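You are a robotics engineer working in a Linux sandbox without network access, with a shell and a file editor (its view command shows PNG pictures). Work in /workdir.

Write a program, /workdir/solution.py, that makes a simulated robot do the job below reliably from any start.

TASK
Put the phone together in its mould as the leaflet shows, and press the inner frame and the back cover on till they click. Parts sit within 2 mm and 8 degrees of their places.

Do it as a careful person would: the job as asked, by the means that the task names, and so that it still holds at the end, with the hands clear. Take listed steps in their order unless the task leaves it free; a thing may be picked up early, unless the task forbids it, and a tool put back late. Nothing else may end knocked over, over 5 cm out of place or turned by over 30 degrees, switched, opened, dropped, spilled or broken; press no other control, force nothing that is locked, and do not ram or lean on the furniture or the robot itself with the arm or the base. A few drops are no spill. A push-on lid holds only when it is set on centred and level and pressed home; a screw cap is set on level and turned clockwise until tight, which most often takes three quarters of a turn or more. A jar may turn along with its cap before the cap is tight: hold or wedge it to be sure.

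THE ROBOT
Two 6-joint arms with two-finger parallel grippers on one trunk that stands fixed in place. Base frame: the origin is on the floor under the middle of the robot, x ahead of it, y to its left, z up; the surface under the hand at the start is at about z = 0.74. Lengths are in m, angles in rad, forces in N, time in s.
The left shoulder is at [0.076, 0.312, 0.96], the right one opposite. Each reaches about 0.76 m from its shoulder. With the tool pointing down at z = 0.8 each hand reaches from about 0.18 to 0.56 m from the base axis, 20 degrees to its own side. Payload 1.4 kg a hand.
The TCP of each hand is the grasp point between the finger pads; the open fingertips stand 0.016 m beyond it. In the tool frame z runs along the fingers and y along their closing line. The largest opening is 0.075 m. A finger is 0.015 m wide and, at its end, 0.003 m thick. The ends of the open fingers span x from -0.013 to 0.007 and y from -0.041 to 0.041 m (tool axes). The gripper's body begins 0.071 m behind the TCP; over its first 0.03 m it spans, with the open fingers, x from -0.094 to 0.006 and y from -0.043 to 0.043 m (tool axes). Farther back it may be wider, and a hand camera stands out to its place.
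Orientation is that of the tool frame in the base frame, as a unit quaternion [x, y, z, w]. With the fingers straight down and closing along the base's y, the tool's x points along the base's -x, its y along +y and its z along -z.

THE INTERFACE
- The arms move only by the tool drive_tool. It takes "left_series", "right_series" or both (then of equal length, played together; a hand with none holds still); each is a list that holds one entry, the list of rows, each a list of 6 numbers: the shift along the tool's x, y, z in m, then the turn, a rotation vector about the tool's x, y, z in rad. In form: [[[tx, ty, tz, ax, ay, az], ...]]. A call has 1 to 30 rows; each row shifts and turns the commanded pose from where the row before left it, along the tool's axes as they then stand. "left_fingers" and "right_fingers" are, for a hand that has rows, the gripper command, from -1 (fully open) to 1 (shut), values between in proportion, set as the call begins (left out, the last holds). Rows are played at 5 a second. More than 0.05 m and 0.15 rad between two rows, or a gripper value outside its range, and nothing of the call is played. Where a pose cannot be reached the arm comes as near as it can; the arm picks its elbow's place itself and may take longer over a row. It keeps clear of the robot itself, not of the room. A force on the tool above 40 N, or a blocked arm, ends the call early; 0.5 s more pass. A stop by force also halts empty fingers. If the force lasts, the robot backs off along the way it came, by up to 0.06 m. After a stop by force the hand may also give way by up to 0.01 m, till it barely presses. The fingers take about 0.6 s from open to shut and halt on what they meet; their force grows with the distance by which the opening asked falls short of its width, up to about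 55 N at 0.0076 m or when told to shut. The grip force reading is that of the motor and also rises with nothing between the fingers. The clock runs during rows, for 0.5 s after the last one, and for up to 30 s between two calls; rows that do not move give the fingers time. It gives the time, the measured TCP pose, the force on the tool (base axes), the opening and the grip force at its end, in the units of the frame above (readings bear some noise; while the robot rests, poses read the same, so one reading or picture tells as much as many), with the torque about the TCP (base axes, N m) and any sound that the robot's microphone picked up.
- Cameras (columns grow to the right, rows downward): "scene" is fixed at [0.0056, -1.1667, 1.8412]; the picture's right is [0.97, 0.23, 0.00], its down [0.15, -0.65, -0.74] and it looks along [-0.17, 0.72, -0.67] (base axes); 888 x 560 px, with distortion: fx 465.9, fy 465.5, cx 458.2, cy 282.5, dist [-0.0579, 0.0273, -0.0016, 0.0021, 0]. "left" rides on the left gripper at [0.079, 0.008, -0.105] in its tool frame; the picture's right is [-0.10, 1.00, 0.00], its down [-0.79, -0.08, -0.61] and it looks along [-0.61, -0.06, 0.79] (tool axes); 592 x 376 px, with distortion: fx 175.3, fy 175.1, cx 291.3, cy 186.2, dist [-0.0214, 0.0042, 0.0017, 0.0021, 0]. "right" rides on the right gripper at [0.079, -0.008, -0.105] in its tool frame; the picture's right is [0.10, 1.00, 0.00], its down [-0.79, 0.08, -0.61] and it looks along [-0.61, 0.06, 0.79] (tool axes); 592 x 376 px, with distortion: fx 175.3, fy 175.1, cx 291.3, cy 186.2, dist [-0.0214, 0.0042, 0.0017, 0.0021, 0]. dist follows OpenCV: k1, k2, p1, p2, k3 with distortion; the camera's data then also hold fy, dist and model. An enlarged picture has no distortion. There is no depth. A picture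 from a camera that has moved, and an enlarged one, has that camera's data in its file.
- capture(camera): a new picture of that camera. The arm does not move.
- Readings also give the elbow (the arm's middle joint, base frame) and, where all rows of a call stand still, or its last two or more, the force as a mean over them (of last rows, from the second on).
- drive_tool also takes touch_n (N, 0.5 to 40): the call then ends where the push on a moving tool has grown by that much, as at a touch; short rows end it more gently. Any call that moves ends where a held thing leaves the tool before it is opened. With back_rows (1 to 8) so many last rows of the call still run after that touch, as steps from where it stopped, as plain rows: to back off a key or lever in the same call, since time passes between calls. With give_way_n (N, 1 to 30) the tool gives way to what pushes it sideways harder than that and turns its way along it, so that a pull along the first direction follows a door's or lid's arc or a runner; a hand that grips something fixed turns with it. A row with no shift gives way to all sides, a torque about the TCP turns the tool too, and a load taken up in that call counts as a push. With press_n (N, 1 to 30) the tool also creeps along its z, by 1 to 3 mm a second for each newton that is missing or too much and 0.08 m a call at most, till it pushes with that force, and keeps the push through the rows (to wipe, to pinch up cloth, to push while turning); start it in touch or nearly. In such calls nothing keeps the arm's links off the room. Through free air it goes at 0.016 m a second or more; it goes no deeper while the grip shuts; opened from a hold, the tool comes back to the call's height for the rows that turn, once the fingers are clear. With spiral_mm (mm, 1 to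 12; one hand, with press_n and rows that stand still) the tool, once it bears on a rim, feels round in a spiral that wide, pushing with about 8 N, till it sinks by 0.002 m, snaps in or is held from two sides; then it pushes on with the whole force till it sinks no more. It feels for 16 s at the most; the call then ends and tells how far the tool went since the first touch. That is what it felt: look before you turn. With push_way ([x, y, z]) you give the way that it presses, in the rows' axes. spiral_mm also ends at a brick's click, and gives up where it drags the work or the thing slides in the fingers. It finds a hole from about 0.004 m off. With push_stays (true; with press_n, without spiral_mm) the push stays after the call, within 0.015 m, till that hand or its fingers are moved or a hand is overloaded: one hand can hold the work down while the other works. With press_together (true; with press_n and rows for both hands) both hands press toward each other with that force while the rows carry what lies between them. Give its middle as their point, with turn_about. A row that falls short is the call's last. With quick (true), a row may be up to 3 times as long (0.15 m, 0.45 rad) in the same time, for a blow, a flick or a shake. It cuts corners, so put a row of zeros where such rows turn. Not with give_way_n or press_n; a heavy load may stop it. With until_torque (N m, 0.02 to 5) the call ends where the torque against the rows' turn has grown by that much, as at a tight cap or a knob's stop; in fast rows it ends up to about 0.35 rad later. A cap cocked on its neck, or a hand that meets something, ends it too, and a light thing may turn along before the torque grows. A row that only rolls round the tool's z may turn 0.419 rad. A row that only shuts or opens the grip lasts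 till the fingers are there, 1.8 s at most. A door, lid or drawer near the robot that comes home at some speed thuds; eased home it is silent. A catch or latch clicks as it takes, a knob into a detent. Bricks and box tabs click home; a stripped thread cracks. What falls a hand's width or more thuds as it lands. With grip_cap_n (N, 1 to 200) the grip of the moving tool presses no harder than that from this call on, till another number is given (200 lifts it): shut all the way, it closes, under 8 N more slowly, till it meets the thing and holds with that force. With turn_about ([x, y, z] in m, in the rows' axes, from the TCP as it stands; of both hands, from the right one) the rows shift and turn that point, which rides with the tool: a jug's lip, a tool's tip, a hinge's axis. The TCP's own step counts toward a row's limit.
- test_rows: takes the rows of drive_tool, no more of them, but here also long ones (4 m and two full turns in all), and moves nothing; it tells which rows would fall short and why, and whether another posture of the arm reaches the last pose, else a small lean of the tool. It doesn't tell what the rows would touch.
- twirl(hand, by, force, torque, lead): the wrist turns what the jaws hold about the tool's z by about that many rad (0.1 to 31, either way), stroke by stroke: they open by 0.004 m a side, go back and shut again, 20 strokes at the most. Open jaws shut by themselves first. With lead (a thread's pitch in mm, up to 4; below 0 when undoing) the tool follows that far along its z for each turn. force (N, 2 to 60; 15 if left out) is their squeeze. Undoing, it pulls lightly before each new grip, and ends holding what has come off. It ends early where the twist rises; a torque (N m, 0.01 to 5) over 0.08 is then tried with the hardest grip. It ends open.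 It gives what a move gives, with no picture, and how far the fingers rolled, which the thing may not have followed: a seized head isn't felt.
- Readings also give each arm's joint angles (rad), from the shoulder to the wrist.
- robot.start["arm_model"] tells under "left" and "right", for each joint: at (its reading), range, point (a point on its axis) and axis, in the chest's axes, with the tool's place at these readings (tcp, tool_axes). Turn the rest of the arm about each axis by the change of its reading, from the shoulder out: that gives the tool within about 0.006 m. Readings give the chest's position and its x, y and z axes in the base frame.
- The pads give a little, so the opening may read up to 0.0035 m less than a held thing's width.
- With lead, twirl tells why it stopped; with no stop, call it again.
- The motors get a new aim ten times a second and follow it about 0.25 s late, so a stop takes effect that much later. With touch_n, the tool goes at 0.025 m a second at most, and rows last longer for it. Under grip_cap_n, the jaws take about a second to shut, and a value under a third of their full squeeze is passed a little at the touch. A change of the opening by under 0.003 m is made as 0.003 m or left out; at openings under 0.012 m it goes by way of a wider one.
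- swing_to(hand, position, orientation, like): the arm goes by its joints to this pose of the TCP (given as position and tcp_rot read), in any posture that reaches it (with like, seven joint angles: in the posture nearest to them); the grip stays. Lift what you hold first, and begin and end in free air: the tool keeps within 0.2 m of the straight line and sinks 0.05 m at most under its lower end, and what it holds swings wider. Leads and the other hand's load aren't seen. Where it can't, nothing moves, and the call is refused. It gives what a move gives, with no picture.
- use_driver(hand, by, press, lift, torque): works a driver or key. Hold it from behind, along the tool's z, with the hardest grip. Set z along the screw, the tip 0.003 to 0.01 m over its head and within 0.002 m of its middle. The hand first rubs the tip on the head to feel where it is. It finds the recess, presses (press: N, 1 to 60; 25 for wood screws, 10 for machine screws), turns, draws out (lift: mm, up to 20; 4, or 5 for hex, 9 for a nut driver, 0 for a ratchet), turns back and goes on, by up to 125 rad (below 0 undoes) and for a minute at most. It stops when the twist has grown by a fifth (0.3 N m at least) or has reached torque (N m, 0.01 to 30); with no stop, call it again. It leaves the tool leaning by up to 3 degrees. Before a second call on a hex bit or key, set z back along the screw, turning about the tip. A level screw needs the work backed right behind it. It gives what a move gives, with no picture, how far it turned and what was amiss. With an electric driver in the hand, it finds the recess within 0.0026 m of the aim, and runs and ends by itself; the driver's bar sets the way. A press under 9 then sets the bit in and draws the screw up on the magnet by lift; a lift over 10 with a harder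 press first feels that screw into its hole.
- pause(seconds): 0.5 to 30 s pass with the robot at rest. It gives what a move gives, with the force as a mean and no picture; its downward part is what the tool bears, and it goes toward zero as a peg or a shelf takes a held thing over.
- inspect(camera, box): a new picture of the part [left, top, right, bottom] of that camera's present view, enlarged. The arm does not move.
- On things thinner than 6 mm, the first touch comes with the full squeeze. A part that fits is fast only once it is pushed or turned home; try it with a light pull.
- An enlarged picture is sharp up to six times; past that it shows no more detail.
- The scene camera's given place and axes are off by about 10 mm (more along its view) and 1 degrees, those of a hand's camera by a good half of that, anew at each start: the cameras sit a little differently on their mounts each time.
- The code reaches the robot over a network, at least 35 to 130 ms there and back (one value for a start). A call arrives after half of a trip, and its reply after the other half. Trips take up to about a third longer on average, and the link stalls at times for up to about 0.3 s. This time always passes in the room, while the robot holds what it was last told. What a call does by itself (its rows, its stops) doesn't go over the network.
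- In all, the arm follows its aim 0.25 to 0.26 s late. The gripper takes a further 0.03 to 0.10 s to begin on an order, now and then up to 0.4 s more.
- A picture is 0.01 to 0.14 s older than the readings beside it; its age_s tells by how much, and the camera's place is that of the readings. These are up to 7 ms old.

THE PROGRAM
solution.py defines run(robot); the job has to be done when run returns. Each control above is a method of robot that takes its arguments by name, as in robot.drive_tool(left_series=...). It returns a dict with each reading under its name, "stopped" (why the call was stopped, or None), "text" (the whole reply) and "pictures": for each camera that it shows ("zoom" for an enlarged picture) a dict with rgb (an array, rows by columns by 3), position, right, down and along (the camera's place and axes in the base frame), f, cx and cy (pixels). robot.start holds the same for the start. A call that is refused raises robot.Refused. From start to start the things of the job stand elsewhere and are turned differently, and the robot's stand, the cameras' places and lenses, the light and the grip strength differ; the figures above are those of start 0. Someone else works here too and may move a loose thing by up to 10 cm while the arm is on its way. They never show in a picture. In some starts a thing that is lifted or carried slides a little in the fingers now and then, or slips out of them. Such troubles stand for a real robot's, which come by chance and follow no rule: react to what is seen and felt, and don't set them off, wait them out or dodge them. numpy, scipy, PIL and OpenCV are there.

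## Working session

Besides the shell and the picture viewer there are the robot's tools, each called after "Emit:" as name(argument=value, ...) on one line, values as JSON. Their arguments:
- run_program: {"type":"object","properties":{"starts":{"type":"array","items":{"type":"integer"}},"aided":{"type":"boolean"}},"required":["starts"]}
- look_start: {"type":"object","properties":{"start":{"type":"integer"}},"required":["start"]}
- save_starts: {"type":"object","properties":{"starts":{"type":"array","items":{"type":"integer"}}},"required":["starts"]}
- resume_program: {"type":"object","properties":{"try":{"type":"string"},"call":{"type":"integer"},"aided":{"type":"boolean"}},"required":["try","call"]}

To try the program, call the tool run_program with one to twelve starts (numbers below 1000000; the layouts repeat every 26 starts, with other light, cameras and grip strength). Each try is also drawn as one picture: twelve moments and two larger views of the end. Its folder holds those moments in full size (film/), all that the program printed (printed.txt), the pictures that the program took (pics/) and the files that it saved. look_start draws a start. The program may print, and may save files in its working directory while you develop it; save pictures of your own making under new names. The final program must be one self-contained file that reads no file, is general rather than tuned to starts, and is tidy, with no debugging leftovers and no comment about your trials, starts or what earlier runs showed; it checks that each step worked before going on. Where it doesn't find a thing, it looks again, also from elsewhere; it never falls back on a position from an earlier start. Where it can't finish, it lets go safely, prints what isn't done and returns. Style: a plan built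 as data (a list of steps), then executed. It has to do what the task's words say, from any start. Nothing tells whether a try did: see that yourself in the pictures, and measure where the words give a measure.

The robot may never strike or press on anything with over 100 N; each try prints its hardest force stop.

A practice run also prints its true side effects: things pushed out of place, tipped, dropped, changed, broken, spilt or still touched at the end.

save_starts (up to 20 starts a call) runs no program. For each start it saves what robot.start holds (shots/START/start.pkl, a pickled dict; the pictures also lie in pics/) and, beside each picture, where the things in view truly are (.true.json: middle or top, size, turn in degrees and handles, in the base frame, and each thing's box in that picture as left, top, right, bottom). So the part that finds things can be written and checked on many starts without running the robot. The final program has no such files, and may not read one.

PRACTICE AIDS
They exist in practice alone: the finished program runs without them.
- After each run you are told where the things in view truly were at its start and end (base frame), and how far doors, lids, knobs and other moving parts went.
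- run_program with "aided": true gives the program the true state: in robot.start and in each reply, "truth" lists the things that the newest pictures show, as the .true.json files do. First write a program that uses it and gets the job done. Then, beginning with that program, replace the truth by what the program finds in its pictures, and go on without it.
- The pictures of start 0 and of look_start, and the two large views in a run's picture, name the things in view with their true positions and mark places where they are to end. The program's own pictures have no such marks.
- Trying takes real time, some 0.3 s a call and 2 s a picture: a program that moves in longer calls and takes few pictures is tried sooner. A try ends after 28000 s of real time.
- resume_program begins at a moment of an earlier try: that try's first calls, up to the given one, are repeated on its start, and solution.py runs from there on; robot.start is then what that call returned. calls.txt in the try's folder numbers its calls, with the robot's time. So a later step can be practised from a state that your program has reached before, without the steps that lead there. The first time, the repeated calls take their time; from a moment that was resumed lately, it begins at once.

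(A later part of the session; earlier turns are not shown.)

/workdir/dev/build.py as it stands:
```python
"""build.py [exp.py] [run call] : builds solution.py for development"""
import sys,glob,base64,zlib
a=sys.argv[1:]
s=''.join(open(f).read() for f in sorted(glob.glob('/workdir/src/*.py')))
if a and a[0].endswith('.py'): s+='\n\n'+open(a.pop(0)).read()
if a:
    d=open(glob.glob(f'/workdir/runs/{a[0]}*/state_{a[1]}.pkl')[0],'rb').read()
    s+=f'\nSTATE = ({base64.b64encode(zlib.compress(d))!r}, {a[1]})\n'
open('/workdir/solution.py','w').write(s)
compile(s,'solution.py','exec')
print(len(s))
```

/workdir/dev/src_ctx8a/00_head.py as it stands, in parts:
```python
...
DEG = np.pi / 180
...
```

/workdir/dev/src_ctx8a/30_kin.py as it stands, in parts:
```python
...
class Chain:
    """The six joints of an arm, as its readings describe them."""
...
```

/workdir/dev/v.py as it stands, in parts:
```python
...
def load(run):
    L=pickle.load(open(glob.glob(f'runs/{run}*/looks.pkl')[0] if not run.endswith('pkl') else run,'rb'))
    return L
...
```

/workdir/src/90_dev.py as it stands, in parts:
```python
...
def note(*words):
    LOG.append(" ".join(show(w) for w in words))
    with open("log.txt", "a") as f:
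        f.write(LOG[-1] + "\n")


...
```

View /workdir/pics/a.png

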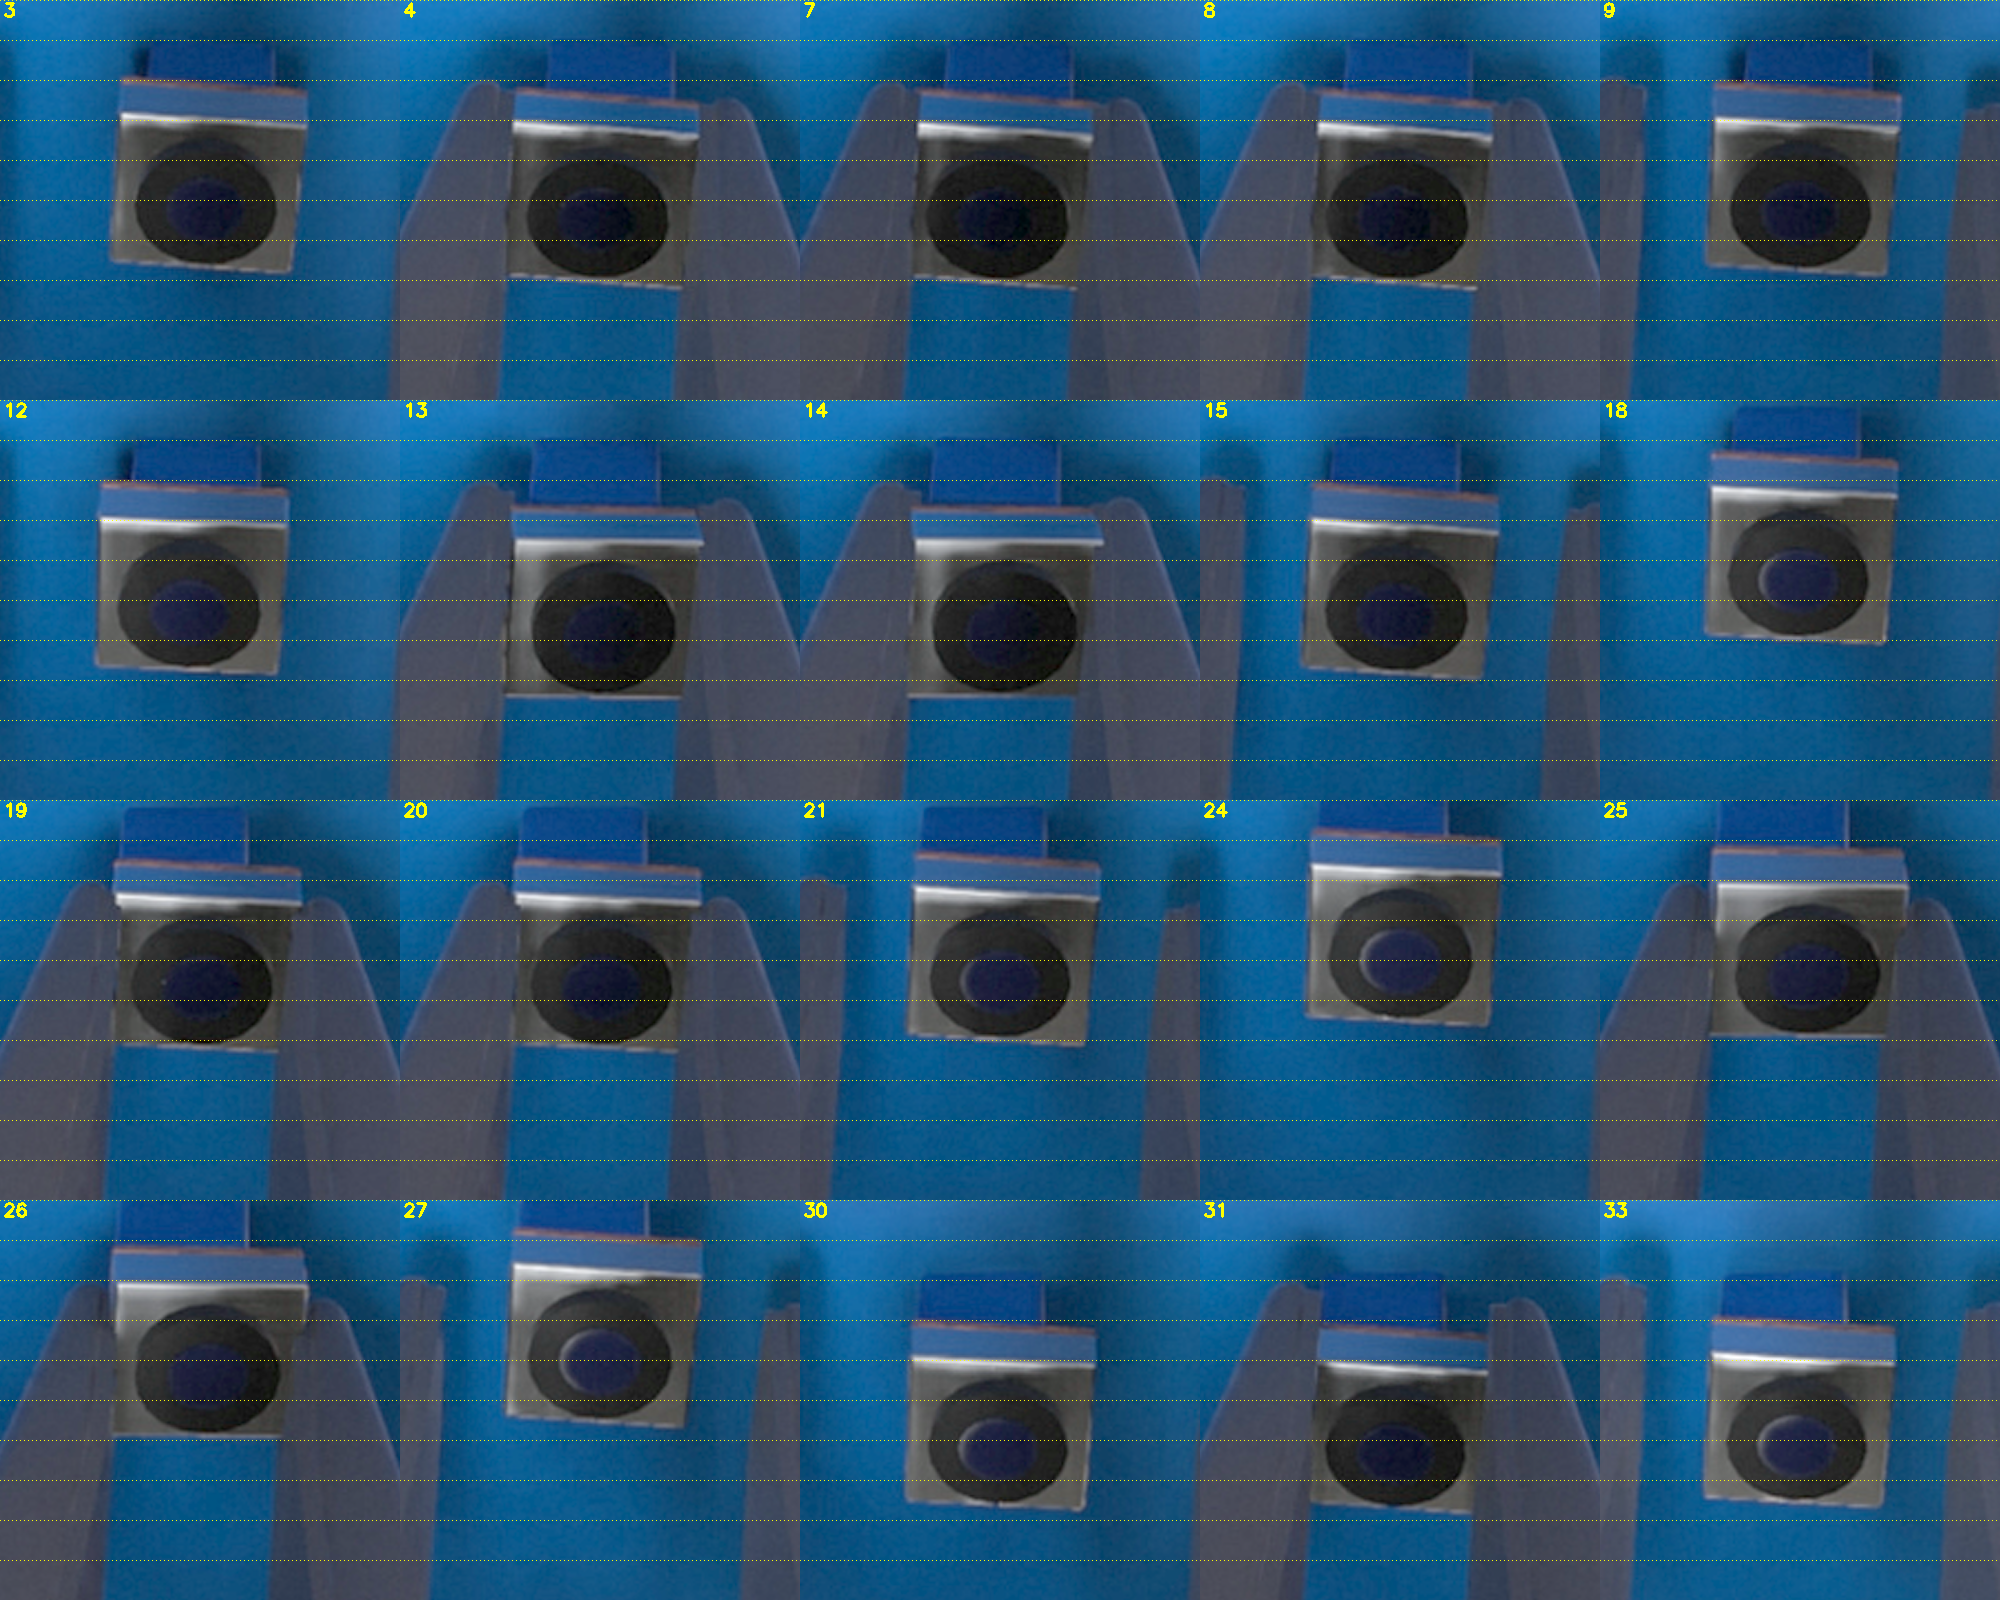

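```bash
cd /workdir; cat dev/rel.py; cat > dev/rel2.py <<'EOF'
import re,glob,sys,numpy as np
rows=[]
num=lambda s:[float(x) for x in re.findall(r'-?\d+\.?\d*',s)]
for f in sorted(glob.glob(f'/workdir/runs/{sys.argv[1]}*/log.txt')):
    S=f.split('start')[1].split('/')[0];cur=None
    for l in open(f):
        if l.startswith('PICK'):
            m=re.match(r'PICK (.*) (left|right) spot \[(.*?)\] roll/pitch \[(.*?)\]',l);cur=dict(S=S,name=m[1],spot=num(m[3]),pitch=-num(m[4])[1])
        elif cur and 'CLOSED' in l: cur['closed']=num(l)[:6]
        elif cur and 'IN HAND' in l: cur['hand']=num(l)[:6]
        elif cur and 'RELEASE' in l: cur['rel']=num(l)[:6]
        elif cur and 'OFFSET' in l and 'rel' in cur and 'hand' in cur:
            cur['off']=num(l)[:6];rows.append(cur);cur=None
for r in sorted(rows,key=lambda r:r['name']):
    a=np.radians(r['spot'][5]);R=np.array([[np.cos(a),np.sin(a)],[-np.sin(a),np.cos(a)]])
    rel,off=R@r['rel'][:2],R@r['off'][:2];d=np.subtract(r['hand'],r['closed'])
    hung=max(abs(off))>0.95 or r['off'][2]>.9
    print(f"{r['name']:15s}{r['S']:>4} pitch {abs(r['pitch']):3.0f} low {r['spot'][2]+r['closed'][2]:4.1f} closed x {r['closed'][0]:5.1f} y {r['closed'][1]:5.1f} yaw {r['closed'][5]:4.1f} | dx {d[0]:5.1f} dy {r['hand'][1]:4.1f} dz {d[2]:4.1f} | rel {rel[0]:4.1f} {rel[1]:4.1f} h {r['rel'][2]:.1f} sum {rel[0]+d[0]:4.1f} -> {off[0]:4.1f} {off[1]:4.1f}",'HUNG' if hung else '')
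EOF
python3 dev/rel2.py 029 | grep -v "cover\|frame"
```

```text
"""releases against results, in the tool's axes"""
import re,glob,sys,numpy as np
np.set_printoptions(precision=1,suppress=True,linewidth=200,sign=' ',floatmode='fixed')
def nums(s): return np.array([float(x) for x in re.findall(r'-?\d+\.\d*',s)])
rows=[]
for f in sorted(g for a in sys.argv[1:] for g in glob.glob(f'/workdir/runs/{a}*/log.txt')):
    rel=None
    for l in open(f):
        if l.startswith('PICK'):
            m=re.match(r'PICK (.*) (left|right) spot (\[.*?\]) roll/pitch (\[.*?\]) elbows (\(.*?\))',l);spot=nums(m[3]);pitch=nums(m[4])[1];side=m[2];el=nums(m[5])[1]
        if 'IN HAND' in l: ih=nums(l)
        if 'RELEASE' in l:
            m=re.match(r' *RELEASE (.*) (\[.*\]) spare (\S+) c (\d+)',l);rel=(m[1],nums(m[2]),m[3],m[4])
        if ('OFFSET' in l or 'is not where' in l) and rel:
            o=nums(l)[:6] if 'OFFSET' in l else np.full(6,9.);a=np.radians(spot[5]);R=np.array([[np.cos(a),np.sin(a)],[-np.sin(a),np.cos(a)]])
            hung=np.abs(o[:2]).max()>1 or o[2]>.7 and 'frame' not in rel[0] and 'cover' not in rel[0]
            rows.append((rel[0],'%s c%s %s q%4.0f off %5.1f pitch %3.0f elbow %.1f spare %s depth %4.1f rel %s h %.1f -> %s %s'%(f.split('/')[-2][-8:].replace('start',''),rel[3],side[0],spot[5],(R@spot[:2])[0]+ih[0],-pitch,el,rel[2],spot[2]+ih[2],R@rel[1][:2],rel[1][2],R@o[:2],'HUNG' if hung else '')));rel=None
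last=None
for n,r in sorted(rows,key=lambda r:r[0]):
    if n!=last: print(n)
    last=n;print('   ',r)
battery         104 pitch   0 low  1.4 closed x  -0.1 y   0.7 yaw  0.0 | dx  -0.1 dy -0.0 dz  0.2 | rel  0.1  0.2 h 2.3 sum -0.0 -> -0.1  0.1 
battery         107 pitch   0 low  0.4 closed x  -1.1 y   0.8 yaw  0.1 | dx  -0.1 dy  0.0 dz -0.0 | rel  0.4  0.3 h 3.2 sum  0.3 -> -0.1  0.4 
battery         108 pitch   9 low  0.7 closed x   1.1 y  -0.1 yaw  0.0 | dx  -0.0 dy -0.1 dz  0.1 | rel  0.1 -0.0 h 2.7 sum  0.0 ->  0.2 -0.1 
battery         113 pitch  33 low  0.9 closed x   0.1 y   0.1 yaw  0.0 | dx  -0.3 dy  0.3 dz  0.2 | rel -0.2 -0.1 h 2.4 sum -0.5 -> -1.5  0.1 HUNG
battery         116 pitch   3 low  0.7 closed x  -0.8 y   0.4 yaw  0.1 | dx  -0.1 dy  0.1 dz  0.0 | rel -0.2  0.2 h 2.8 sum -0.3 ->  0.1  0.0 
battery         119 pitch  33 low  0.6 closed x   1.3 y   0.7 yaw  0.3 | dx  -3.0 dy  1.6 dz  2.3 | rel -0.2  0.2 h 3.0 sum -3.3 -> -3.9  0.4 HUNG
battery         122 pitch  24 low  0.3 closed x  -1.6 y  -0.5 yaw -0.1 | dx  -0.1 dy  0.2 dz  0.1 | rel -0.1 -0.4 h 2.5 sum -0.1 ->  0.1 -0.1 
battery         124 pitch  33 low  0.7 closed x   0.4 y   0.9 yaw  0.1 | dx   0.0 dy  0.4 dz  0.1 | rel -0.2  0.1 h 3.3 sum -0.1 -> -1.2 -0.3 HUNG
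charging board  104 pitch   0 low -0.2 closed x   0.7 y   0.5 yaw -0.1 | dx  -0.2 dy  0.9 dz -0.4 | rel -0.1 -0.2 h 3.9 sum -0.3 ->  0.1  0.0 
charging board  107 pitch   0 low -0.3 closed x   0.2 y  -0.2 yaw -0.0 | dx  -0.3 dy -0.2 dz -0.1 | rel  0.5  0.5 h 3.9 sum  0.3 ->  0.0 -0.2 
charging board  108 pitch   6 low  0.2 closed x   0.5 y  -0.3 yaw -0.2 | dx  -0.9 dy  0.8 dz  0.2 | rel  0.1 -0.6 h 2.4 sum -0.8 ->  0.5  0.3 
charging board  113 pitch  15 low  0.0 closed x   0.7 y  -0.2 yaw  0.2 | dx  -1.3 dy -0.2 dz  0.2 | rel -0.2  0.3 h 3.4 sum -1.5 -> -2.1 -0.3 HUNG
charging board  116 pitch   0 low  0.2 closed x  -0.6 y  -0.2 yaw -0.0 | dx   0.1 dy -0.0 dz -0.2 | rel  0.4  0.5 h 4.5 sum  0.5 -> -0.3 -0.2 
charging board  119 pitch   9 low  0.7 closed x   0.6 y   0.1 yaw  0.2 | dx   0.3 dy -0.3 dz  0.2 | rel  0.5  0.2 h 3.6 sum  0.8 ->  0.2  0.1 
charging board  122 pitch   0 low  0.4 closed x  -0.1 y  -0.8 yaw -0.1 | dx   0.3 dy -0.0 dz -0.0 | rel  0.2  0.2 h 2.8 sum  0.4 ->  0.1  0.2 
charging board  124 pitch   9 low  0.0 closed x   0.2 y   0.2 yaw  0.2 | dx  -0.8 dy -1.8 dz  0.2 | rel -0.4  0.3 h 3.1 sum -1.2 -> -0.4 -1.0 HUNG
earpiece        104 pitch   6 low  1.0 closed x  -0.9 y  -0.2 yaw -0.4 | dx  -1.0 dy -0.1 dz  0.1 | rel -0.0 -0.4 h 1.8 sum -1.0 -> -0.0 -0.2 
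earpiece        107 pitch   9 low  1.0 closed x   0.4 y   0.3 yaw -0.9 | dx  -0.0 dy  0.0 dz -0.1 | rel -0.4  0.6 h 3.0 sum -0.5 ->  0.1  0.2 
earpiece        108 pitch   0 low  0.7 closed x   0.5 y  -0.6 yaw -0.2 | dx  -0.3 dy -0.0 dz -0.4 | rel  0.4  0.0 h 3.2 sum  0.1 ->  0.2 -0.3 
earpiece        113 pitch   0 low  1.0 closed x   0.0 y  -0.7 yaw  0.0 | dx  -0.6 dy -0.1 dz -0.4 | rel  0.1  0.2 h 3.8 sum -0.5 -> -0.1 -0.3 
earpiece        116 pitch   9 low  1.3 closed x   0.3 y   0.3 yaw  0.3 | dx  -0.4 dy  0.0 dz -1.2 | rel -0.1 -0.0 h 4.2 sum -0.5 ->  0.1  0.2 
earpiece        119 pitch   9 low  0.5 closed x  -0.4 y   0.7 yaw -0.1 | dx  -1.4 dy -0.1 dz  0.1 | rel  0.5  0.2 h 4.0 sum -0.9 -> -0.0  0.1 
earpiece        122 pitch   9 low  0.5 closed x  -0.6 y   0.4 yaw  0.2 | dx  -0.6 dy  0.1 dz -1.1 | rel  0.3  0.1 h 4.2 sum -0.3 ->  0.2  0.4 
earpiece        124 pitch   9 low  0.8 closed x  -0.3 y  -0.2 yaw -0.1 | dx  -1.1 dy -0.2 dz -0.1 | rel  0.0  0.5 h 2.5 sum -1.1 -> -0.0 -0.2 
large camera    104 pitch  15 low  0.7 closed x   0.1 y  -0.2 yaw  0.3 | dx  -1.1 dy -0.2 dz  0.5 | rel -0.6 -0.0 h 2.3 sum -1.6 -> -1.0  0.3 HUNG
large camera    107 pitch   6 low  0.6 closed x   0.4 y  -0.7 yaw -0.8 | dx  -0.5 dy  0.1 dz -1.8 | rel -0.4 -0.3 h 5.3 sum -0.9 ->  0.1 -0.3 
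large camera    108 pitch   0 low  1.0 closed x   0.2 y   0.8 yaw -0.2 | dx  -0.8 dy  0.1 dz  0.0 | rel -0.2  0.2 h 2.3 sum -1.0 ->  0.0 -0.3 
large camera    113 pitch   0 low  0.8 closed x  -0.1 y  -0.1 yaw  0.0 | dx  -0.0 dy -0.0 dz  0.0 | rel  0.5 -0.5 h 2.8 sum  0.5 ->  0.1 -0.3 
large camera    116 pitch   9 low  0.5 closed x  -0.1 y  -0.3 yaw -0.3 | dx  -1.9 dy  0.2 dz -0.5 | rel -0.2  0.1 h 4.1 sum -2.1 -> -1.9 -0.3 HUNG
large camera    119 pitch  21 low  1.0 closed x   0.2 y  -0.1 yaw  0.1 | dx  -1.2 dy -0.1 dz  0.0 | rel  0.1  0.2 h 1.9 sum -1.1 -> -0.1  0.8 
large camera    122 pitch  18 low  0.7 closed x   0.3 y   0.1 yaw -0.3 | dx  -1.1 dy -0.0 dz  0.0 | rel -0.6 -0.0 h 3.4 sum -1.6 ->  0.3 -0.3 
large camera    124 pitch  21 low  0.9 closed x   0.3 y   0.6 yaw  0.1 | dx  -1.2 dy -0.1 dz  0.0 | rel -0.2  0.1 h 1.8 sum -1.4 -> -1.1  2.1 HUNG
large camera    124 pitch  21 low  0.8 closed x  -0.3 y   0.0 yaw -0.1 | dx  -0.4 dy  0.0 dz -0.7 | rel -0.1  0.1 h 2.3 sum -0.5 -> -0.0  0.3 
logic board     104 pitch   9 low  0.2 closed x  -0.9 y   0.4 yaw  0.0 | dx  -0.1 dy -0.1 dz  0.1 | rel  0.2  0.5 h 2.8 sum  0.2 -> -0.3  0.4 
logic board     107 pitch   0 low  0.4 closed x   0.1 y   0.1 yaw -0.1 | dx  -0.5 dy  0.0 dz -0.7 | rel  0.4  0.3 h 3.0 sum -0.1 ->  0.2  0.2 
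logic board     108 pitch   0 low  0.7 closed x   0.6 y   0.1 yaw -0.2 | dx  -0.1 dy -0.1 dz -0.1 | rel -0.4 -0.5 h 2.8 sum -0.5 -> -0.0  0.0 
logic board     113 pitch   9 low  0.3 closed x  -1.2 y   1.2 yaw  0.1 | dx   0.0 dy -0.0 dz -0.0 | rel -0.1  0.5 h 2.0 sum -0.1 -> -0.2 -0.1 
logic board     116 pitch   3 low  0.1 closed x  -0.4 y  -0.1 yaw  0.1 | dx  -0.1 dy -0.0 dz -0.0 | rel -0.3 -0.2 h 3.1 sum -0.4 ->  0.1  0.1 
logic board     119 pitch  15 low  0.5 closed x   0.5 y   0.5 yaw -0.1 | dx  -1.1 dy -0.1 dz  0.1 | rel -0.1  0.1 h 1.9 sum -1.1 ->  0.2 -0.0 
logic board     122 pitch  12 low  0.0 closed x   1.3 y  -0.6 yaw  0.1 | dx  -0.9 dy -0.1 dz -0.2 | rel  0.4 -0.3 h 4.1 sum -0.5 -> -0.3 -0.0 
logic board     124 pitch  18 low  0.3 closed x  -0.4 y  -0.2 yaw  0.0 | dx  -0.6 dy -0.1 dz -0.1 | rel  0.4 -0.1 h 3.1 sum -0.2 ->  0.1 -0.2 
loudspeaker     104 pitch   9 low  1.0 closed x  -0.4 y   0.4 yaw -0.1 | dx  -0.2 dy -0.1 dz -0.0 | rel -0.5 -0.5 h 3.3 sum -0.7 ->  0.1 -0.4 
loudspeaker     107 pitch   9 low  0.3 closed x  -0.0 y  -0.2 yaw  0.1 | dx  -0.0 dy  0.1 dz -0.0 | rel  0.0 -0.6 h 3.6 sum -0.0 -> -0.1  0.2 
loudspeaker     108 pitch   9 low  0.4 closed x  -0.9 y   0.3 yaw  0.1 | dx  -0.1 dy -0.0 dz -0.0 | rel -0.3  0.1 h 4.7 sum -0.4 ->  0.1  0.3 
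loudspeaker     113 pitch   9 low  0.6 closed x   1.0 y  -0.8 yaw  0.1 | dx   0.5 dy -0.0 dz -0.9 | rel  0.1  0.1 h 4.1 sum  0.6 ->  0.1 -0.0 
loudspeaker     116 pitch   9 low  0.3 closed x   0.6 y  -0.1 yaw -0.3 | dx  -0.3 dy -0.1 dz -0.1 | rel -0.1  0.5 h 3.3 sum -0.4 -> -0.2  0.1 
loudspeaker     119 pitch   9 low  0.9 closed x   0.3 y   0.8 yaw  0.2 | dx  -0.2 dy -0.0 dz  0.2 | rel  0.2 -0.2 h 2.1 sum  0.0 ->  0.1 -0.4 
loudspeaker     122 pitch   9 low  0.4 closed x  -0.5 y   0.4 yaw -0.1 | dx   0.4 dy -0.0 dz -0.1 | rel  0.1 -0.6 h 4.9 sum  0.4 -> -0.0  0.1 
loudspeaker     124 pitch   9 low  0.5 closed x  -0.5 y  -0.2 yaw -0.1 | dx   0.1 dy  0.1 dz  0.0 | rel  0.6 -0.3 h 3.6 sum  0.7 ->  0.6 -0.2 
motor           104 pitch   3 low  0.8 closed x   1.1 y  -1.1 yaw -0.0 | dx  -2.8 dy  0.1 dz -1.1 | rel  0.1 -0.5 h 3.4 sum -2.7 ->  0.2 -0.1 
motor           107 pitch   0 low  0.3 closed x  -0.7 y   0.9 yaw  0.2 | dx  -1.6 dy -0.1 dz -0.0 | rel  0.1 -0.2 h 2.5 sum -1.5 -> -1.8 -0.2 HUNG
motor           107 pitch   0 low  1.4 closed x   0.6 y  -0.0 yaw  0.0 | dx  -0.0 dy  0.0 dz  0.2 | rel -0.1 -0.3 h 1.3 sum -0.1 -> -0.1 -0.0 
motor           108 pitch   6 low  0.4 closed x   0.1 y   0.4 yaw -0.1 | dx  -0.0 dy -1.0 dz  0.5 | rel -0.1 -0.5 h 3.7 sum -0.1 ->  0.2 -2.4 HUNG
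motor           113 pitch  15 low  0.4 closed x  -0.7 y   0.1 yaw -0.1 | dx   2.9 dy  0.1 dz  0.2 | rel -0.6  0.4 h 2.4 sum  2.3 ->  0.4  0.1 
motor           116 pitch   0 low  0.8 closed x  -0.7 y   0.6 yaw  0.2 | dx  -0.3 dy  0.2 dz -0.2 | rel -0.4  0.0 h 2.2 sum -0.7 ->  0.1  0.2 
motor           119 pitch   9 low  1.2 closed x  -0.9 y  -0.6 yaw -0.2 | dx   0.4 dy  0.1 dz  0.3 | rel  0.2  0.4 h 2.4 sum  0.6 ->  0.2 -0.4 
motor           122 pitch   6 low  0.4 closed x   0.4 y   1.2 yaw -0.0 | dx   0.4 dy -0.1 dz  0.0 | rel -0.1 -0.4 h 3.3 sum  0.3 ->  0.2  0.4 
motor           124 pitch   9 low  1.1 closed x  -0.2 y  -0.2 yaw  0.0 | dx  -0.7 dy -0.0 dz  0.1 | rel -0.5 -0.1 h 2.6 sum -1.2 -> -0.2  0.1 
selfie camera   104 pitch   9 low  0.1 closed x  -0.4 y   0.1 yaw  0.1 | dx  -1.5 dy -0.5 dz  0.1 | rel  0.2 -0.1 h 3.3 sum -1.2 ->  0.6 -0.2 
selfie camera   107 pitch  12 low  0.5 closed x   0.3 y  -0.8 yaw -0.6 | dx  -1.5 dy  0.2 dz -0.2 | rel  0.4 -0.1 h 2.9 sum -1.1 ->  0.1 -0.3 
selfie camera   108 pitch   3 low -0.1 closed x   0.3 y   0.4 yaw -0.1 | dx   0.2 dy  0.0 dz -0.2 | rel -0.2  0.3 h 2.7 sum  0.0 -> -0.1  0.3 
selfie camera   113 pitch   0 low  0.8 closed x  -0.8 y  -0.1 yaw -0.2 | dx  -0.4 dy -0.1 dz  0.1 | rel  0.2  0.2 h 3.0 sum -0.2 ->  0.0  0.2 
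selfie camera   116 pitch  15 low -0.1 closed x   0.3 y   0.6 yaw -1.2 | dx  -2.8 dy  0.1 dz  0.2 | rel -0.1  0.2 h 2.4 sum -2.9 -> -1.2  0.0 HUNG
selfie camera   119 pitch  12 low  0.4 closed x   0.1 y  -0.1 yaw  0.1 | dx  -0.9 dy -0.8 dz -0.7 | rel -0.5 -0.8 h 3.2 sum -1.5 -> -1.0 -2.1 HUNG
selfie camera   122 pitch  18 low  0.9 closed x   1.0 y   0.1 yaw -0.5 | dx  -2.3 dy  0.7 dz -4.0 | rel  0.4 -0.5 h 5.9 sum -1.9 ->  0.9  0.3 
selfie camera   124 pitch  15 low  0.2 closed x  -0.9 y   0.1 yaw -0.0 | dx  -2.0 dy -0.5 dz -0.0 | rel -0.4  0.1 h 2.8 sum -2.3 -> -2.1  0.0 HUNG
small camera    104 pitch  18 low  0.8 closed x  -0.1 y  -0.3 yaw -0.1 | dx  -1.6 dy -0.1 dz  0.2 | rel  0.4  0.1 h 2.1 sum -1.2 -> -1.9  0.3 HUNG
small camera    107 pitch  15 low  0.2 closed x   0.3 y  -0.2 yaw -0.0 | dx  -1.5 dy -0.0 dz  3.2 | rel -0.1  0.5 h 2.6 sum -1.6 -> -1.7 -0.3 HUNG
small camera    108 pitch   0 low  0.6 closed x   0.4 y  -0.4 yaw -0.0 | dx  -1.6 dy  0.1 dz -0.0 | rel -0.1 -0.5 h 3.0 sum -1.6 -> -1.5 -0.1 HUNG
small camera    113 pitch   0 low  0.5 closed x   0.1 y   0.5 yaw  0.3 | dx  -1.1 dy -0.3 dz  0.1 | rel  0.3  0.1 h 3.0 sum -0.9 ->  0.3  0.0 
small camera    116 pitch  18 low  0.7 closed x  -0.0 y   0.1 yaw -0.1 | dx  -0.5 dy  0.0 dz  0.1 | rel -0.3  0.4 h 2.0 sum -0.8 ->  0.3  0.1 
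small camera    119 pitch  21 low  0.5 closed x  -0.3 y   0.1 yaw -0.1 | dx  -1.7 dy -0.2 dz -0.0 | rel  0.3 -0.3 h 1.9 sum -1.3 ->  0.1  0.3 
small camera    122 pitch  27 low  0.2 closed x   0.6 y   0.1 yaw -0.0 | dx  -4.0 dy -0.1 dz  0.1 | rel -0.0  0.4 h 2.4 sum -4.0 -> -1.8 -0.7 HUNG
small camera    124 pitch  24 low  0.8 closed x  -0.2 y  -0.1 yaw -0.2 | dx   0.3 dy -0.1 dz -0.0 | rel -0.2  0.1 h 3.0 sum  0.1 ->  0.4  0.3 
```

```bash
cd /workdir; for a in "122 selfie" "107 small" "107 large" "116 earpiece" "119 battery" "113 motor" "104 motor" "122 small"; do set -- $a; echo "== $a"; awk "/^PICK $2/{p=1} p{print} p&&/IN HAND/{exit}" runs/029_start$1/log.txt | grep -v "AIM\|held" | tail -5 | cut -c1-250; done
```

```text
== 122 selfie
  L118l t980 c641 tip [209.  -59.6  -0.7] d [-0.  -0.  -0.1] all 0.73/176 mat 0.79/92 -rul 1.00/23 sel 0.76/58 [205.54 -59.88 -3.20 0.00 0.00 3.01] 
  HOPS 16 first [0.9 1.5 1.7] rms [1.  1.  2.1] bias [-0.1 -0.3 -0.2  0.7 -1.   0. ]
  CLOSED at [0.99 0.14 0.45 0.20 -0.01 -0.45] opening 7.20 of 8
  L119l t984 c645 tip [207.8 -60.2  -4.7] d [-0.4 -0.2 -0.3] all 0.80/167 mat 0.97/112 -rul 1.00/23 !sel 0.68/34 [206.60 -60.95 -3.20 0.05 0.01 2.79] sel 0.68/34 [206.68 -60.97 -3.20 0.03 -0.01 2.41] 
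  IN HAND [-1.30 0.67 -3.55 0.12 0.14 0.19]
== 107 small
  L43l t390 c231 tip [202.7 -15.   -1.7] d [-0.4 -0.2 -0.7] all 0.80/274 mat 0.88/126 +-+rul 1.00/25 sma 0.82/66 [200.41 -14.70 -3.20 0.00 0.00 -2.42] 
  HOPS 20 first [2.  1.5 6.1] rms [1.1 0.7 2. ] bias [ 0.  -0.6  0.3 -0.1 -0.4 -0.4]
  CLOSED at [0.26 -0.16 -0.43 0.21 0.04 -0.01] opening 10.10 of 11
  L44l t394 c235 tip [204.4 -13.9   1.6] d [0.5 0.1 0.8] all 0.82/257 mat 0.85/126 +-+rul 1.00/25 sma 0.81/44 [203.61 -13.80 -3.19 0.00 0.00 -2.78] 
  IN HAND [-1.25 -0.02 2.81 0.31 -0.29 0.30]
== 107 large
  L29l t266 c159 tip [141.4 -15.3  -2.1] d [ 0.3 -0.8 -0.5] all 0.82/405 mat 0.97/149 mou 0.89/106 -++rul 0.97/34 !lar 0.70/59 [140.13 -14.77 -3.20 -0.00 0.00 5.73] lar 0.77/65 [140.09 -14.74 -3.20 0.00 0.00 6.38] 
  HOPS 2 first [0.6 0.3 2. ] rms [0.1 0.2 0.4] bias [ 0.1 -1.1  1.5 -1.3 -0.3 -0.4]
  CLOSED at [0.39 -0.71 -0.10 0.02 0.18 -0.75] opening 14.00 of 15
  L30l t269 c163 tip [141.9 -15.1  -3.9] d [0.4 0.4 0.3] all 0.84/391 mat 0.91/147 mou 0.95/112 +++rul 0.94/33 lar 0.80/49 [141.23 -15.32 -3.20 0.05 -0.04 6.15] 
  IN HAND [-0.12 0.11 -1.91 0.06 -0.00 -0.53]
== 116 earpiece
  L58l t409 c273 tip [204.8 -99.8  -1.1] d [0.3 0.3 0.4] all 0.84/164 mat 1.00/114 --rul 1.00/20 !ear 0.74/74 [205.00 -100.07 -3.24 -0.01 -0.00 -5.11] ear 0.71/71 [204.93 -100.11 -3.20 0.00 0.00 -5.46] 
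  HOPS 10 first [ 0.3 -0.2  0.4] rms [0.7 0.3 1.5] bias [-0.  -0.2  0.  -0.  -0.3  0. ]
  CLOSED at [0.33 0.30 0.60 0.04 -0.01 0.26] opening 14.10 of 15
  L59l t413 c277 tip [205.1 -99.7  -2.4] d [-0.6  0.1 -0.5] all 0.85/139 mat 0.99/114 +-rul 1.00/23 ear 0.79/66 [205.63 -99.81 -3.20 -0.07 0.07 -4.50] 
  IN HAND [-0.09 0.04 -0.65 0.22 -0.24 -0.72]
== 119 battery
  L95l t933 c533 tip [-2.5 94.5  0.2] d [-0.9  0.2 -0.2] all 0.57/255 !mat 0.27/4 mou 0.75/77 -+bat 0.78/169 [-1.51 88.90 -3.20 0.00 0.00 2.63] 
  HOPS 16 first [-2.1 -0.5 -1.7] rms [1.2 1.2 2.5] bias [-0.   0.1 -0.7  0.4 -0.2  0.1]
  CLOSED at [1.28 0.68 -0.09 -0.12 -0.14 0.29] opening 69.10 of 70
  L96l t936 c537 tip [-2.6 94.7  2.4] d [0.1 0.1 0.4] all 0.61/229 !mat 0.09/4 !mou 0.59/81 -+!bat 0.65/136 [-1.00 91.90 -3.11 0.71 -0.08 3.23] bat 0.64/134 [-0.89 92.23 -3.19 0.69 0.16 3.24] 
  IN HAND [-1.75 1.56 2.19 -0.23 0.59 -0.40]
== 113 motor
  L83l t647 c408 tip [-139.2  -13.4   -1.5] d [-0.5 -0.2 -0.6] all 0.84/497 !mat 0.49/88 mou 0.90/208 +-+mot 0.98/63 [-139.13 -14.75 -3.20 0.00 0.00 -0.20] 
  HOPS 4 first [-0.1 -0.4 -1.3] rms [0.7 0.6 1.3] bias [-0.1 -0.  -0.1 -0.  -0.1  0.1]
  CLOSED at [-0.70 0.12 -0.28 0.18 0.23 -0.10] opening 8.60 of 10
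  L84l t651 c412 tip [-138.9  -11.2   -1.3] d [0.4 0.3 0.3] all 0.81/461 !mat 0.51/92 mou 0.90/203 +-+mot 0.92/47 [-138.79 -15.48 -3.20 0.03 0.10 -0.20] 
  IN HAND [2.20 0.11 -0.11 0.02 -0.22 -0.09]
== 104 motor
  L90l t758 c453 tip [-139.3  -13.7   -2.1] d [ 0.9 -0.1 -0.2] all 0.75/459 mat 0.85/69 mou 0.92/214 ++--mot 1.00/64 [-140.43 -15.14 -3.20 0.00 0.00 0.04] 
  HOPS 9 first [-1.6  0.4 -0.2] rms [0.7 0.6 0.8] bias [ 0.  -0.4  0.4 -0.6 -0.1 -0.1]
  CLOSED at [1.06 -1.14 0.10 -0.01 0.07 -0.01] opening 8.70 of 10
  L91l t762 c457 tip [-139.7  -14.9   -3.2] d [-0.1 -0.1 -0. ] all 0.83/504 mat 1.00/89 mou 0.92/219 ++--mot 1.00/42 [-139.58 -13.65 -3.20 0.01 0.04 0.04] 
  IN HAND [-1.70 0.15 -0.97 -0.07 0.15 0.01]
== 122 small
  L46l t433 c257 tip [200.2 -11.1  -0.7] d [-0.3  0.  -0.5] all 0.77/427 mat 1.00/75 mou 0.87/124 --+-+sma 0.76/61 [200.00 -15.38 -3.20 0.00 0.00 -4.04] 
  HOPS 12 first [ 2.1 -0.7 -0. ] rms [0.7 1.1 2. ] bias [-0.1 -0.5  0.3  0.  -0.9 -0. ]
  CLOSED at [0.63 0.15 -0.37 0.04 -0.12 -0.04] opening 10.30 of 11
  L47l t436 c261 tip [199.5 -11.5  -0.5] d [ 0.  -0.1  0.2] all 0.78/383 mat 1.00/75 mou 0.90/130 --+-+!sma 0.75/41 [199.33 -11.93 -3.15 -0.09 -0.02 -4.18] sma 0.78/43 [199.38 -11.71 -3.20 -0.06 -0.06 -3.18] 
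  IN HAND [-3.41 -0.05 -0.26 0.19 -0.04 -0.87]
```

```bash
cd /workdir; cat > dev/hp.py <<'EOF'
from common import *
H=pickle.load(open(glob.glob(f'runs/{sys.argv[1]}*/hops.pkl')[0],'rb'))
a,b=int(sys.argv[2]),int(sys.argv[3])
L=pickle.load(open(glob.glob(f'runs/{sys.argv[1]}*/looks.pkl')[0],'rb'))
ev=[(h[0],'hop',h) for h in H]+[(l['call'],'look',l) for l in L]
last=None
for c,k,h in sorted(ev,key=lambda e:e[0]):
    if a<=c<=b:
        if k=='hop': print(c,'hop  err',((h[2]-h[3])/DEG).round(2),'bias',(h[4]/DEG).round(2),'xyz',h[5].round(1));last=h
        elif last is not None: print(c,'look moved',((h['q']-last[2])/DEG).round(2))
EOF
python3 dev/hp.py 029_start107 200 236; echo; python3 dev/hp.py 029_start107 150 164; echo; python3 dev/hp.py 029_start122 615 646;  head -c 1500 runs/029_start122/calls.txt; grep -n "^ *64[0-5]" runs/029_start122/calls.txt | cut -c1-400
```

```text
202 hop  err [ 0.01 -0.26 -0.89  0.7   0.09  0.26] bias [ 0.18 -1.1   1.5  -1.14 -0.16 -0.34] xyz [2.  1.5 6.1]
204 look moved [0. 0. 0. 0. 0. 0.]
205 hop  err [-0.06  0.24 -0.23  0.12  0.06  0.14] bias [ 0.19 -1.17  1.5  -1.18 -0.17 -0.38] xyz [-0.5  0.4 -1.1]
206 hop  err [ 0.19  0.01 -0.02 -0.16 -0.08  0.16] bias [ 0.15 -1.17  1.5  -1.14 -0.15 -0.42] xyz [ 1.8 -1.3  0.1]
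207 hop  err [ 0.06 -0.59  0.53 -0.37  0.14  0.03] bias [ 0.14 -1.05  1.39 -1.06 -0.18 -0.42] xyz [0.7 0.4 2.9]
208 hop  err [ 0.04  0.32  0.28 -0.36 -0.05 -0.04] bias [ 0.13 -1.11  1.34 -0.99 -0.17 -0.42] xyz [-0.6 -1.  -4. ]
209 hop  err [ 0.17 -0.51  0.67 -0.67 -0.01 -0.04] bias [ 0.1  -1.02  1.21 -0.86 -0.17 -0.41] xyz [ 1.8 -0.7  1.6]
210 hop  err [ 0.06 -0.27 -0.01  0.13  0.07 -0.04] bias [ 0.08 -0.97  1.21 -0.89 -0.19 -0.4 ] xyz [ 0.5 -0.   2.3]
211 hop  err [-0.05 -0.06 -0.11  0.13  0.03 -0.04] bias [ 0.09 -0.96  1.23 -0.91 -0.19 -0.39] xyz [-0.1  0.6  1. ]
212 hop  err [-0.01  0.01  0.49 -0.58 -0.16 -0.13] bias [ 0.09 -0.96  1.15 -0.81 -0.16 -0.37] xyz [ 0.1 -0.4 -2.2]
213 hop  err [-0.09 -0.19  0.98 -0.77  0.12 -0.14] bias [ 0.11 -0.93  0.98 -0.68 -0.18 -0.35] xyz [-1.8  0.4 -2.6]
214 hop  err [ 0.01 -0.12 -0.02 -0.09  0.27 -0.03] bias [ 0.11 -0.9   0.98 -0.66 -0.23 -0.34] xyz [0.3 1.2 1.2]
216 look moved [0. 0. 0. 0. 0. 0.]
217 hop  err [ 0.17 -0.25  0.52 -0.35  0.13  0.1 ] bias [ 0.08 -0.86  0.89 -0.6  -0.26 -0.36] xyz [ 0.3 -1.3 -0.1]
218 hop  err [ 0.06 -0.11  0.76 -0.59  0.11 -0.03] bias [ 0.07 -0.84  0.76 -0.5  -0.28 -0.35] xyz [-0.9 -0.8 -2.3]
219 hop  err [ 0.1  -0.59  0.4  -0.26  0.11  0.01] bias [ 0.05 -0.73  0.68 -0.45 -0.3  -0.36] xyz [1.1 0.1 3.3]
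220 hop  err [ 0.1  -0.01  0.04 -0.21  0.12  0.04] bias [ 0.03 -0.73  0.68 -0.41 -0.32 -0.36] xyz [ 0.9  0.  -0. ]
222 look moved [0. 0. 0. 0. 0. 0.]
223 hop  err [-0.09 -0.42  0.56 -0.53  0.03 -0.07] bias [ 0.05 -0.66  0.58 -0.32 -0.32 -0.35] xyz [0.1 1.2 1.2]
224 hop  err [-0.01 -0.05 -0.19  0.01  0.06 -0.05] bias [ 0.05 -0.65  0.61 -0.32 -0.33 -0.34] xyz [0.8 0.9 1.3]
225 hop  err [-0.08 -0.1   1.04 -0.82 -0.02  0.05] bias [ 0.06 -0.63  0.44 -0.18 -0.33 -0.35] xyz [-1.9 -0.5 -3.6]
226 hop  err [-0.03 -0.34  0.56 -0.12  0.19  0.06] bias [ 0.07 -0.57  0.33 -0.16 -0.37 -0.36] xyz [-1.6 -0.1  0.5]
228 look moved [0. 0. 0. 0. 0. 0.]
229 hop  err [ 0.11 -0.12  0.18 -0.26  0.22  0.04] bias [ 0.05 -0.55  0.3  -0.11 -0.41 -0.37] xyz [0.6 0.  0.3]
231 look moved [0. 0. 0. 0. 0. 0.]
235 look moved [-0.07  0.01 -0.58  0.38 -0.14 -0.08]

154 hop  err [ 0.02  0.04 -0.55  0.55  0.01 -0.05] bias [ 0.08 -1.1   1.5  -1.25 -0.26 -0.41] xyz [0.6 0.3 2. ]
156 look moved [0. 0. 0. 0. 0. 0.]
157 hop  err [ 0.02  0.13 -0.33  0.28  0.1   0.06] bias [ 0.08 -1.13  1.5  -1.33 -0.29 -0.43] xyz [0.1 0.2 0.4]
159 look moved [0. 0. 0. 0. 0. 0.]
163 look moved [-0.    0.05  0.41 -0.58 -0.08  0.  ]

620 hop  err [-0.1  -0.14 -0.09 -0.18 -0.17  0.12] bias [-0.07 -0.77  0.4   0.37 -1.06 -0.08] xyz [0.9 1.5 1.7]
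622 look moved [0. 0. 0. 0. 0. 0.]
623 hop  err [ 0.04 -0.37  0.15 -0.29 -0.07 -0.03] bias [-0.08 -0.69  0.37  0.43 -1.04 -0.07] xyz [1.6 0.9 2.7]
624 hop  err [-0.05 -0.06  0.74 -0.39 -0.29 -0.12] bias [-0.07 -0.68  0.22  0.51 -0.99 -0.05] xyz [-1.1 -1.7 -2.7]
625 hop  err [-0.04 -0.09 -0.09  0.   -0.08 -0.05] bias [-0.06 -0.66  0.24  0.5  -0.97 -0.04] xyz [0.4 0.7 1.2]
626 hop  err [-0.06 -0.24  0.24 -0.16  0.21 -0.16] bias [-0.05 -0.62  0.2   0.53 -1.01 -0.01] xyz [-0.7  1.1  1. ]
627 hop  err [-0.01 -0.03  0.75 -0.4   0.14  0.  ] bias [-0.05 -0.61  0.07  0.6  -1.03 -0.01] xyz [-1.8 -1.2 -3. ]
628 hop  err [ 0.17 -0.3   0.36 -0.08  0.04 -0.14] bias [-0.08 -0.56  0.01  0.62 -1.04  0.01] xyz [ 0.7 -1.3  1. ]
629 hop  err [-0.14 -0.28  0.3  -0.04 -0.17 -0.12] bias [-0.06 -0.51 -0.05  0.63 -1.01  0.03] xyz [-0.8  0.3  1.2]
630 hop  err [ 0.02 -0.38  0.    0.2  -0.11  0.08] bias [-0.06 -0.44 -0.05  0.59 -0.99  0.02] xyz [ 0.7 -0.1  3.3]
631 hop  err [ 0.06  0.14 -0.58  0.23  0.04  0.09] bias [-0.07 -0.47  0.05  0.55 -1.    0.  ] xyz [1.4 0.8 1.4]
632 hop  err [-0.05 -0.35  1.26 -0.68 -0.24 -0.13] bias [-0.06 -0.41 -0.17  0.67 -0.95  0.03] xyz [-1.5 -1.9 -2.5]
634 look moved [0. 0. 0. 0. 0. 0.]
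635 hop  err [-0.05 -0.22  0.18 -0.23 -0.17 -0.07] bias [-0.05 -0.37 -0.2   0.71 -0.92  0.04] xyz [0.6 0.6 1.2]
636 hop  err [ 0.06 -0.33 -0.03  0.01  0.12  0.1 ] bias [-0.06 -0.31 -0.19  0.71 -0.94  0.02] xyz [1.  0.7 3.1]
637 hop  err [-0.02 -0.3   0.18  0.07 -0.21  0.14] bias [-0.06 -0.26 -0.22  0.7  -0.91 -0.  ] xyz [ 0.2 -0.6  1.8]
638 hop  err [ 0.02  0.    0.24 -0.21  0.25 -0.11] bias [-0.06 -0.26 -0.26  0.74 -0.95  0.02] xyz [-0.7  0.2 -1.1]
639 hop  err [ 0.11  0.07 -0.26  0.06  0.1  -0.13] bias [-0.08 -0.27 -0.22  0.73 -0.96  0.04] xyz [1.1 0.3 0.6]
641 look moved [0. 0. 0. 0. 0. 0.]
645 look moved [-0.01  0.05  0.76 -0.76  0.05 -0.01]
1 1.1 s swing_to
2 1.8 s swing_to
3 3.0 s drive_tool
4 4.4 s drive_tool
5 8.8 s drive_tool
6 8.8 s inspect
7 10.0 s drive_tool
8 10.1 s inspect
9 11.3 s drive_tool
10 11.4 s inspect
11 13.9 s drive_tool
12 14.0 s inspect
13 14.1 s inspect
14 14.2 s inspect
15 14.2 s inspect
16 14.3 s inspect
17 17.7 s drive_tool
18 17.7 s inspect
19 17.8 s inspect
20 17.9 s inspect
21 18.0 s inspect
22 18.1 s inspect
23 21.8 s drive_tool
24 21.9 s inspect
25 22.0 s inspect
26 22.0 s inspect
27 22.1 s inspect
28 22.2 s inspect
29 52.1 s drive_tool
30 53.1 s drive_tool
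31 53.2 s inspect
32 53.3 s inspect
33 56.0 s drive_tool
34 58.8 s drive_tool
35 58.9 s inspect
36 59.0 s inspect
37 62.4 s drive_tool
38 65.2 s drive_tool
39 68.0 s drive_tool
40 68.1 s inspect
41 68.1 s inspect
42 71.0 s drive_tool
43 72.3 s drive_tool
44 72.4 s inspect
45 72.4 s inspect
46 76.0 s drive_tool
47 78.4 s drive_tool
48 78.5 s inspect
49 78.6 s inspect
50 80.4 s drive_tool
51 83.2 s drive_tool
52 83.3 s inspect
53 83.3 s inspect
54 86.5 s drive_tool
55 89.3 s drive_tool
56 92.1 s drive_tool
57 94.9 s drive_tool
58 97.7 s drive_tool
59 100.5 s drive_tool
60 103.2 s drive_tool
61 106.2 s drive_tool
62 109.0 s drive_tool
63 109.1 s inspect
64 109.2 s inspect
65 112.3 s drive_tool
66 112.4 s inspect
67 112.5 s inspect
68 115.6 s drive_tool
69 118.4 s drive_tool
70 121.2 s drive_tool
71 121.2 s inspect
72 121.3 s inspect
73 124.5 s drive_tool
74 127.2 s drive_tool
75 127.3 s inspect
76 127.4 s inspect
77 129.1 s drive_to640:640 979.5 s inspect
641:641 979.6 s inspect
642:642 982.4 s drive_tool
643:643 983.6 s drive_tool
644:644 983.7 s inspect
645:645 983.8 s inspect
```

```bash
cd /workdir; cat > exp/rest.py <<'EOF'
def plain_run(robot):
    side = "left"
    def pic():
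        d = robot.inspect(camera=side, box=[250, 150, 350, 214])["pictures"]["zoom"]
        return 1000 * np.array(d["position"])
    p0 = pic()
    note("keys", list(robot.start.keys()))
    note("inspect", np.array([pic() - p0 for _ in range(25)]).T.round(1))
    def q(r):
        return np.array(r[side + "_joint angles"])[Chain.JOINTS] / DEG
    q0 = q(robot.start if side + "_joint angles" in robot.start else robot.pause(seconds=0.5))
    for name, f in (("pause", lambda: robot.pause(seconds=0.5)), ("zero", lambda: robot.drive_tool(left_series=[[[0] * 6]])),
                    ("zero3", lambda: robot.drive_tool(left_series=[[[0] * 6] * 3])), ("pause", lambda: robot.pause(seconds=0.5))):
        for _ in range(6):
            r = f()
            note(name, r["time_s"], str((q(r) - q0).round(2)), str(1000 * np.array(r["left_position"])), str(r["left_force"]))
    note("inspect", np.array([pic() - p0 for _ in range(15)]).T.round(1))
EOF
python3 dev/build.py exp/rest.py
```

```text
89152
```

Emit:
resume_program(try="029_start107", call=229, aided=true)

```text
start 107: the program ran to its end; ended at 420 s after 65 calls; force stops 0; side effects: none; picture: runs/031_start107/film.png
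truly, at the start (base frame, m): green logic board middle [0.497, 0.193, 0.752], turned -42.0 degrees; yellow charging board middle [0.292, 0.398, 0.752], turned -49.0 degrees; large rear camera middle [0.532, 0.243, 0.753], turned -39.0 degrees; small rear camera middle [0.575, 0.2, 0.753], turned -47.0 degrees; earpiece middle [0.518, 0.136, 0.752], turned -49.0 degrees; loudspeaker middle [0.25, 0.441, 0.752], turned -39.0 degrees; vibration motor middle [0.334, 0.441, 0.752], turned -47.0 degrees; slim battery middle [0.506, 0.414, 0.752], turned -42.0 degrees; dark blue inner frame middle [0.4, 0.517, 0.752], turned -45.0 degrees; orange back cover middle [0.609, 0.308, 0.752], turned -45.0 degrees; stripped phone chassis middle [0.43, 0.338, 0.755], turned -45.0 degrees; aluminium phone mould middle [0.43, 0.338, 0.753], turned -45.0 degrees; blue parts mat middle [0.444, 0.352, 0.745], turned -45.0 degrees
truly, at the end (base frame, m): green logic board middle [0.454, 0.299, 0.757], turned -45.0 degrees; yellow charging board middle [0.4, 0.391, 0.758], turned -45.0 degrees; large rear camera middle [0.49, 0.308, 0.758], turned -45.0 degrees; small rear camera middle [0.575, 0.2, 0.753], turned -47.0 degrees; loudspeaker middle [0.25, 0.441, 0.752], turned -39.0 degrees; vibration motor middle [0.334, 0.441, 0.752], turned -47.0 degrees; slim battery middle [0.506, 0.414, 0.752], turned -42.0 degrees; dark blue inner frame middle [0.4, 0.517, 0.752], turned -45.0 degrees; orange back cover middle [0.609, 0.308, 0.752], turned -45.0 degrees; stripped phone chassis middle [0.43, 0.338, 0.755], turned -45.0 degrees; aluminium phone mould middle [0.43, 0.338, 0.753], turned -45.0 degrees; blue parts mat middle [0.444, 0.352, 0.745], turned -45.0 degrees; phone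 leaflet middle [0.71, 0.491, 0.873], turned -52.0 degrees
```

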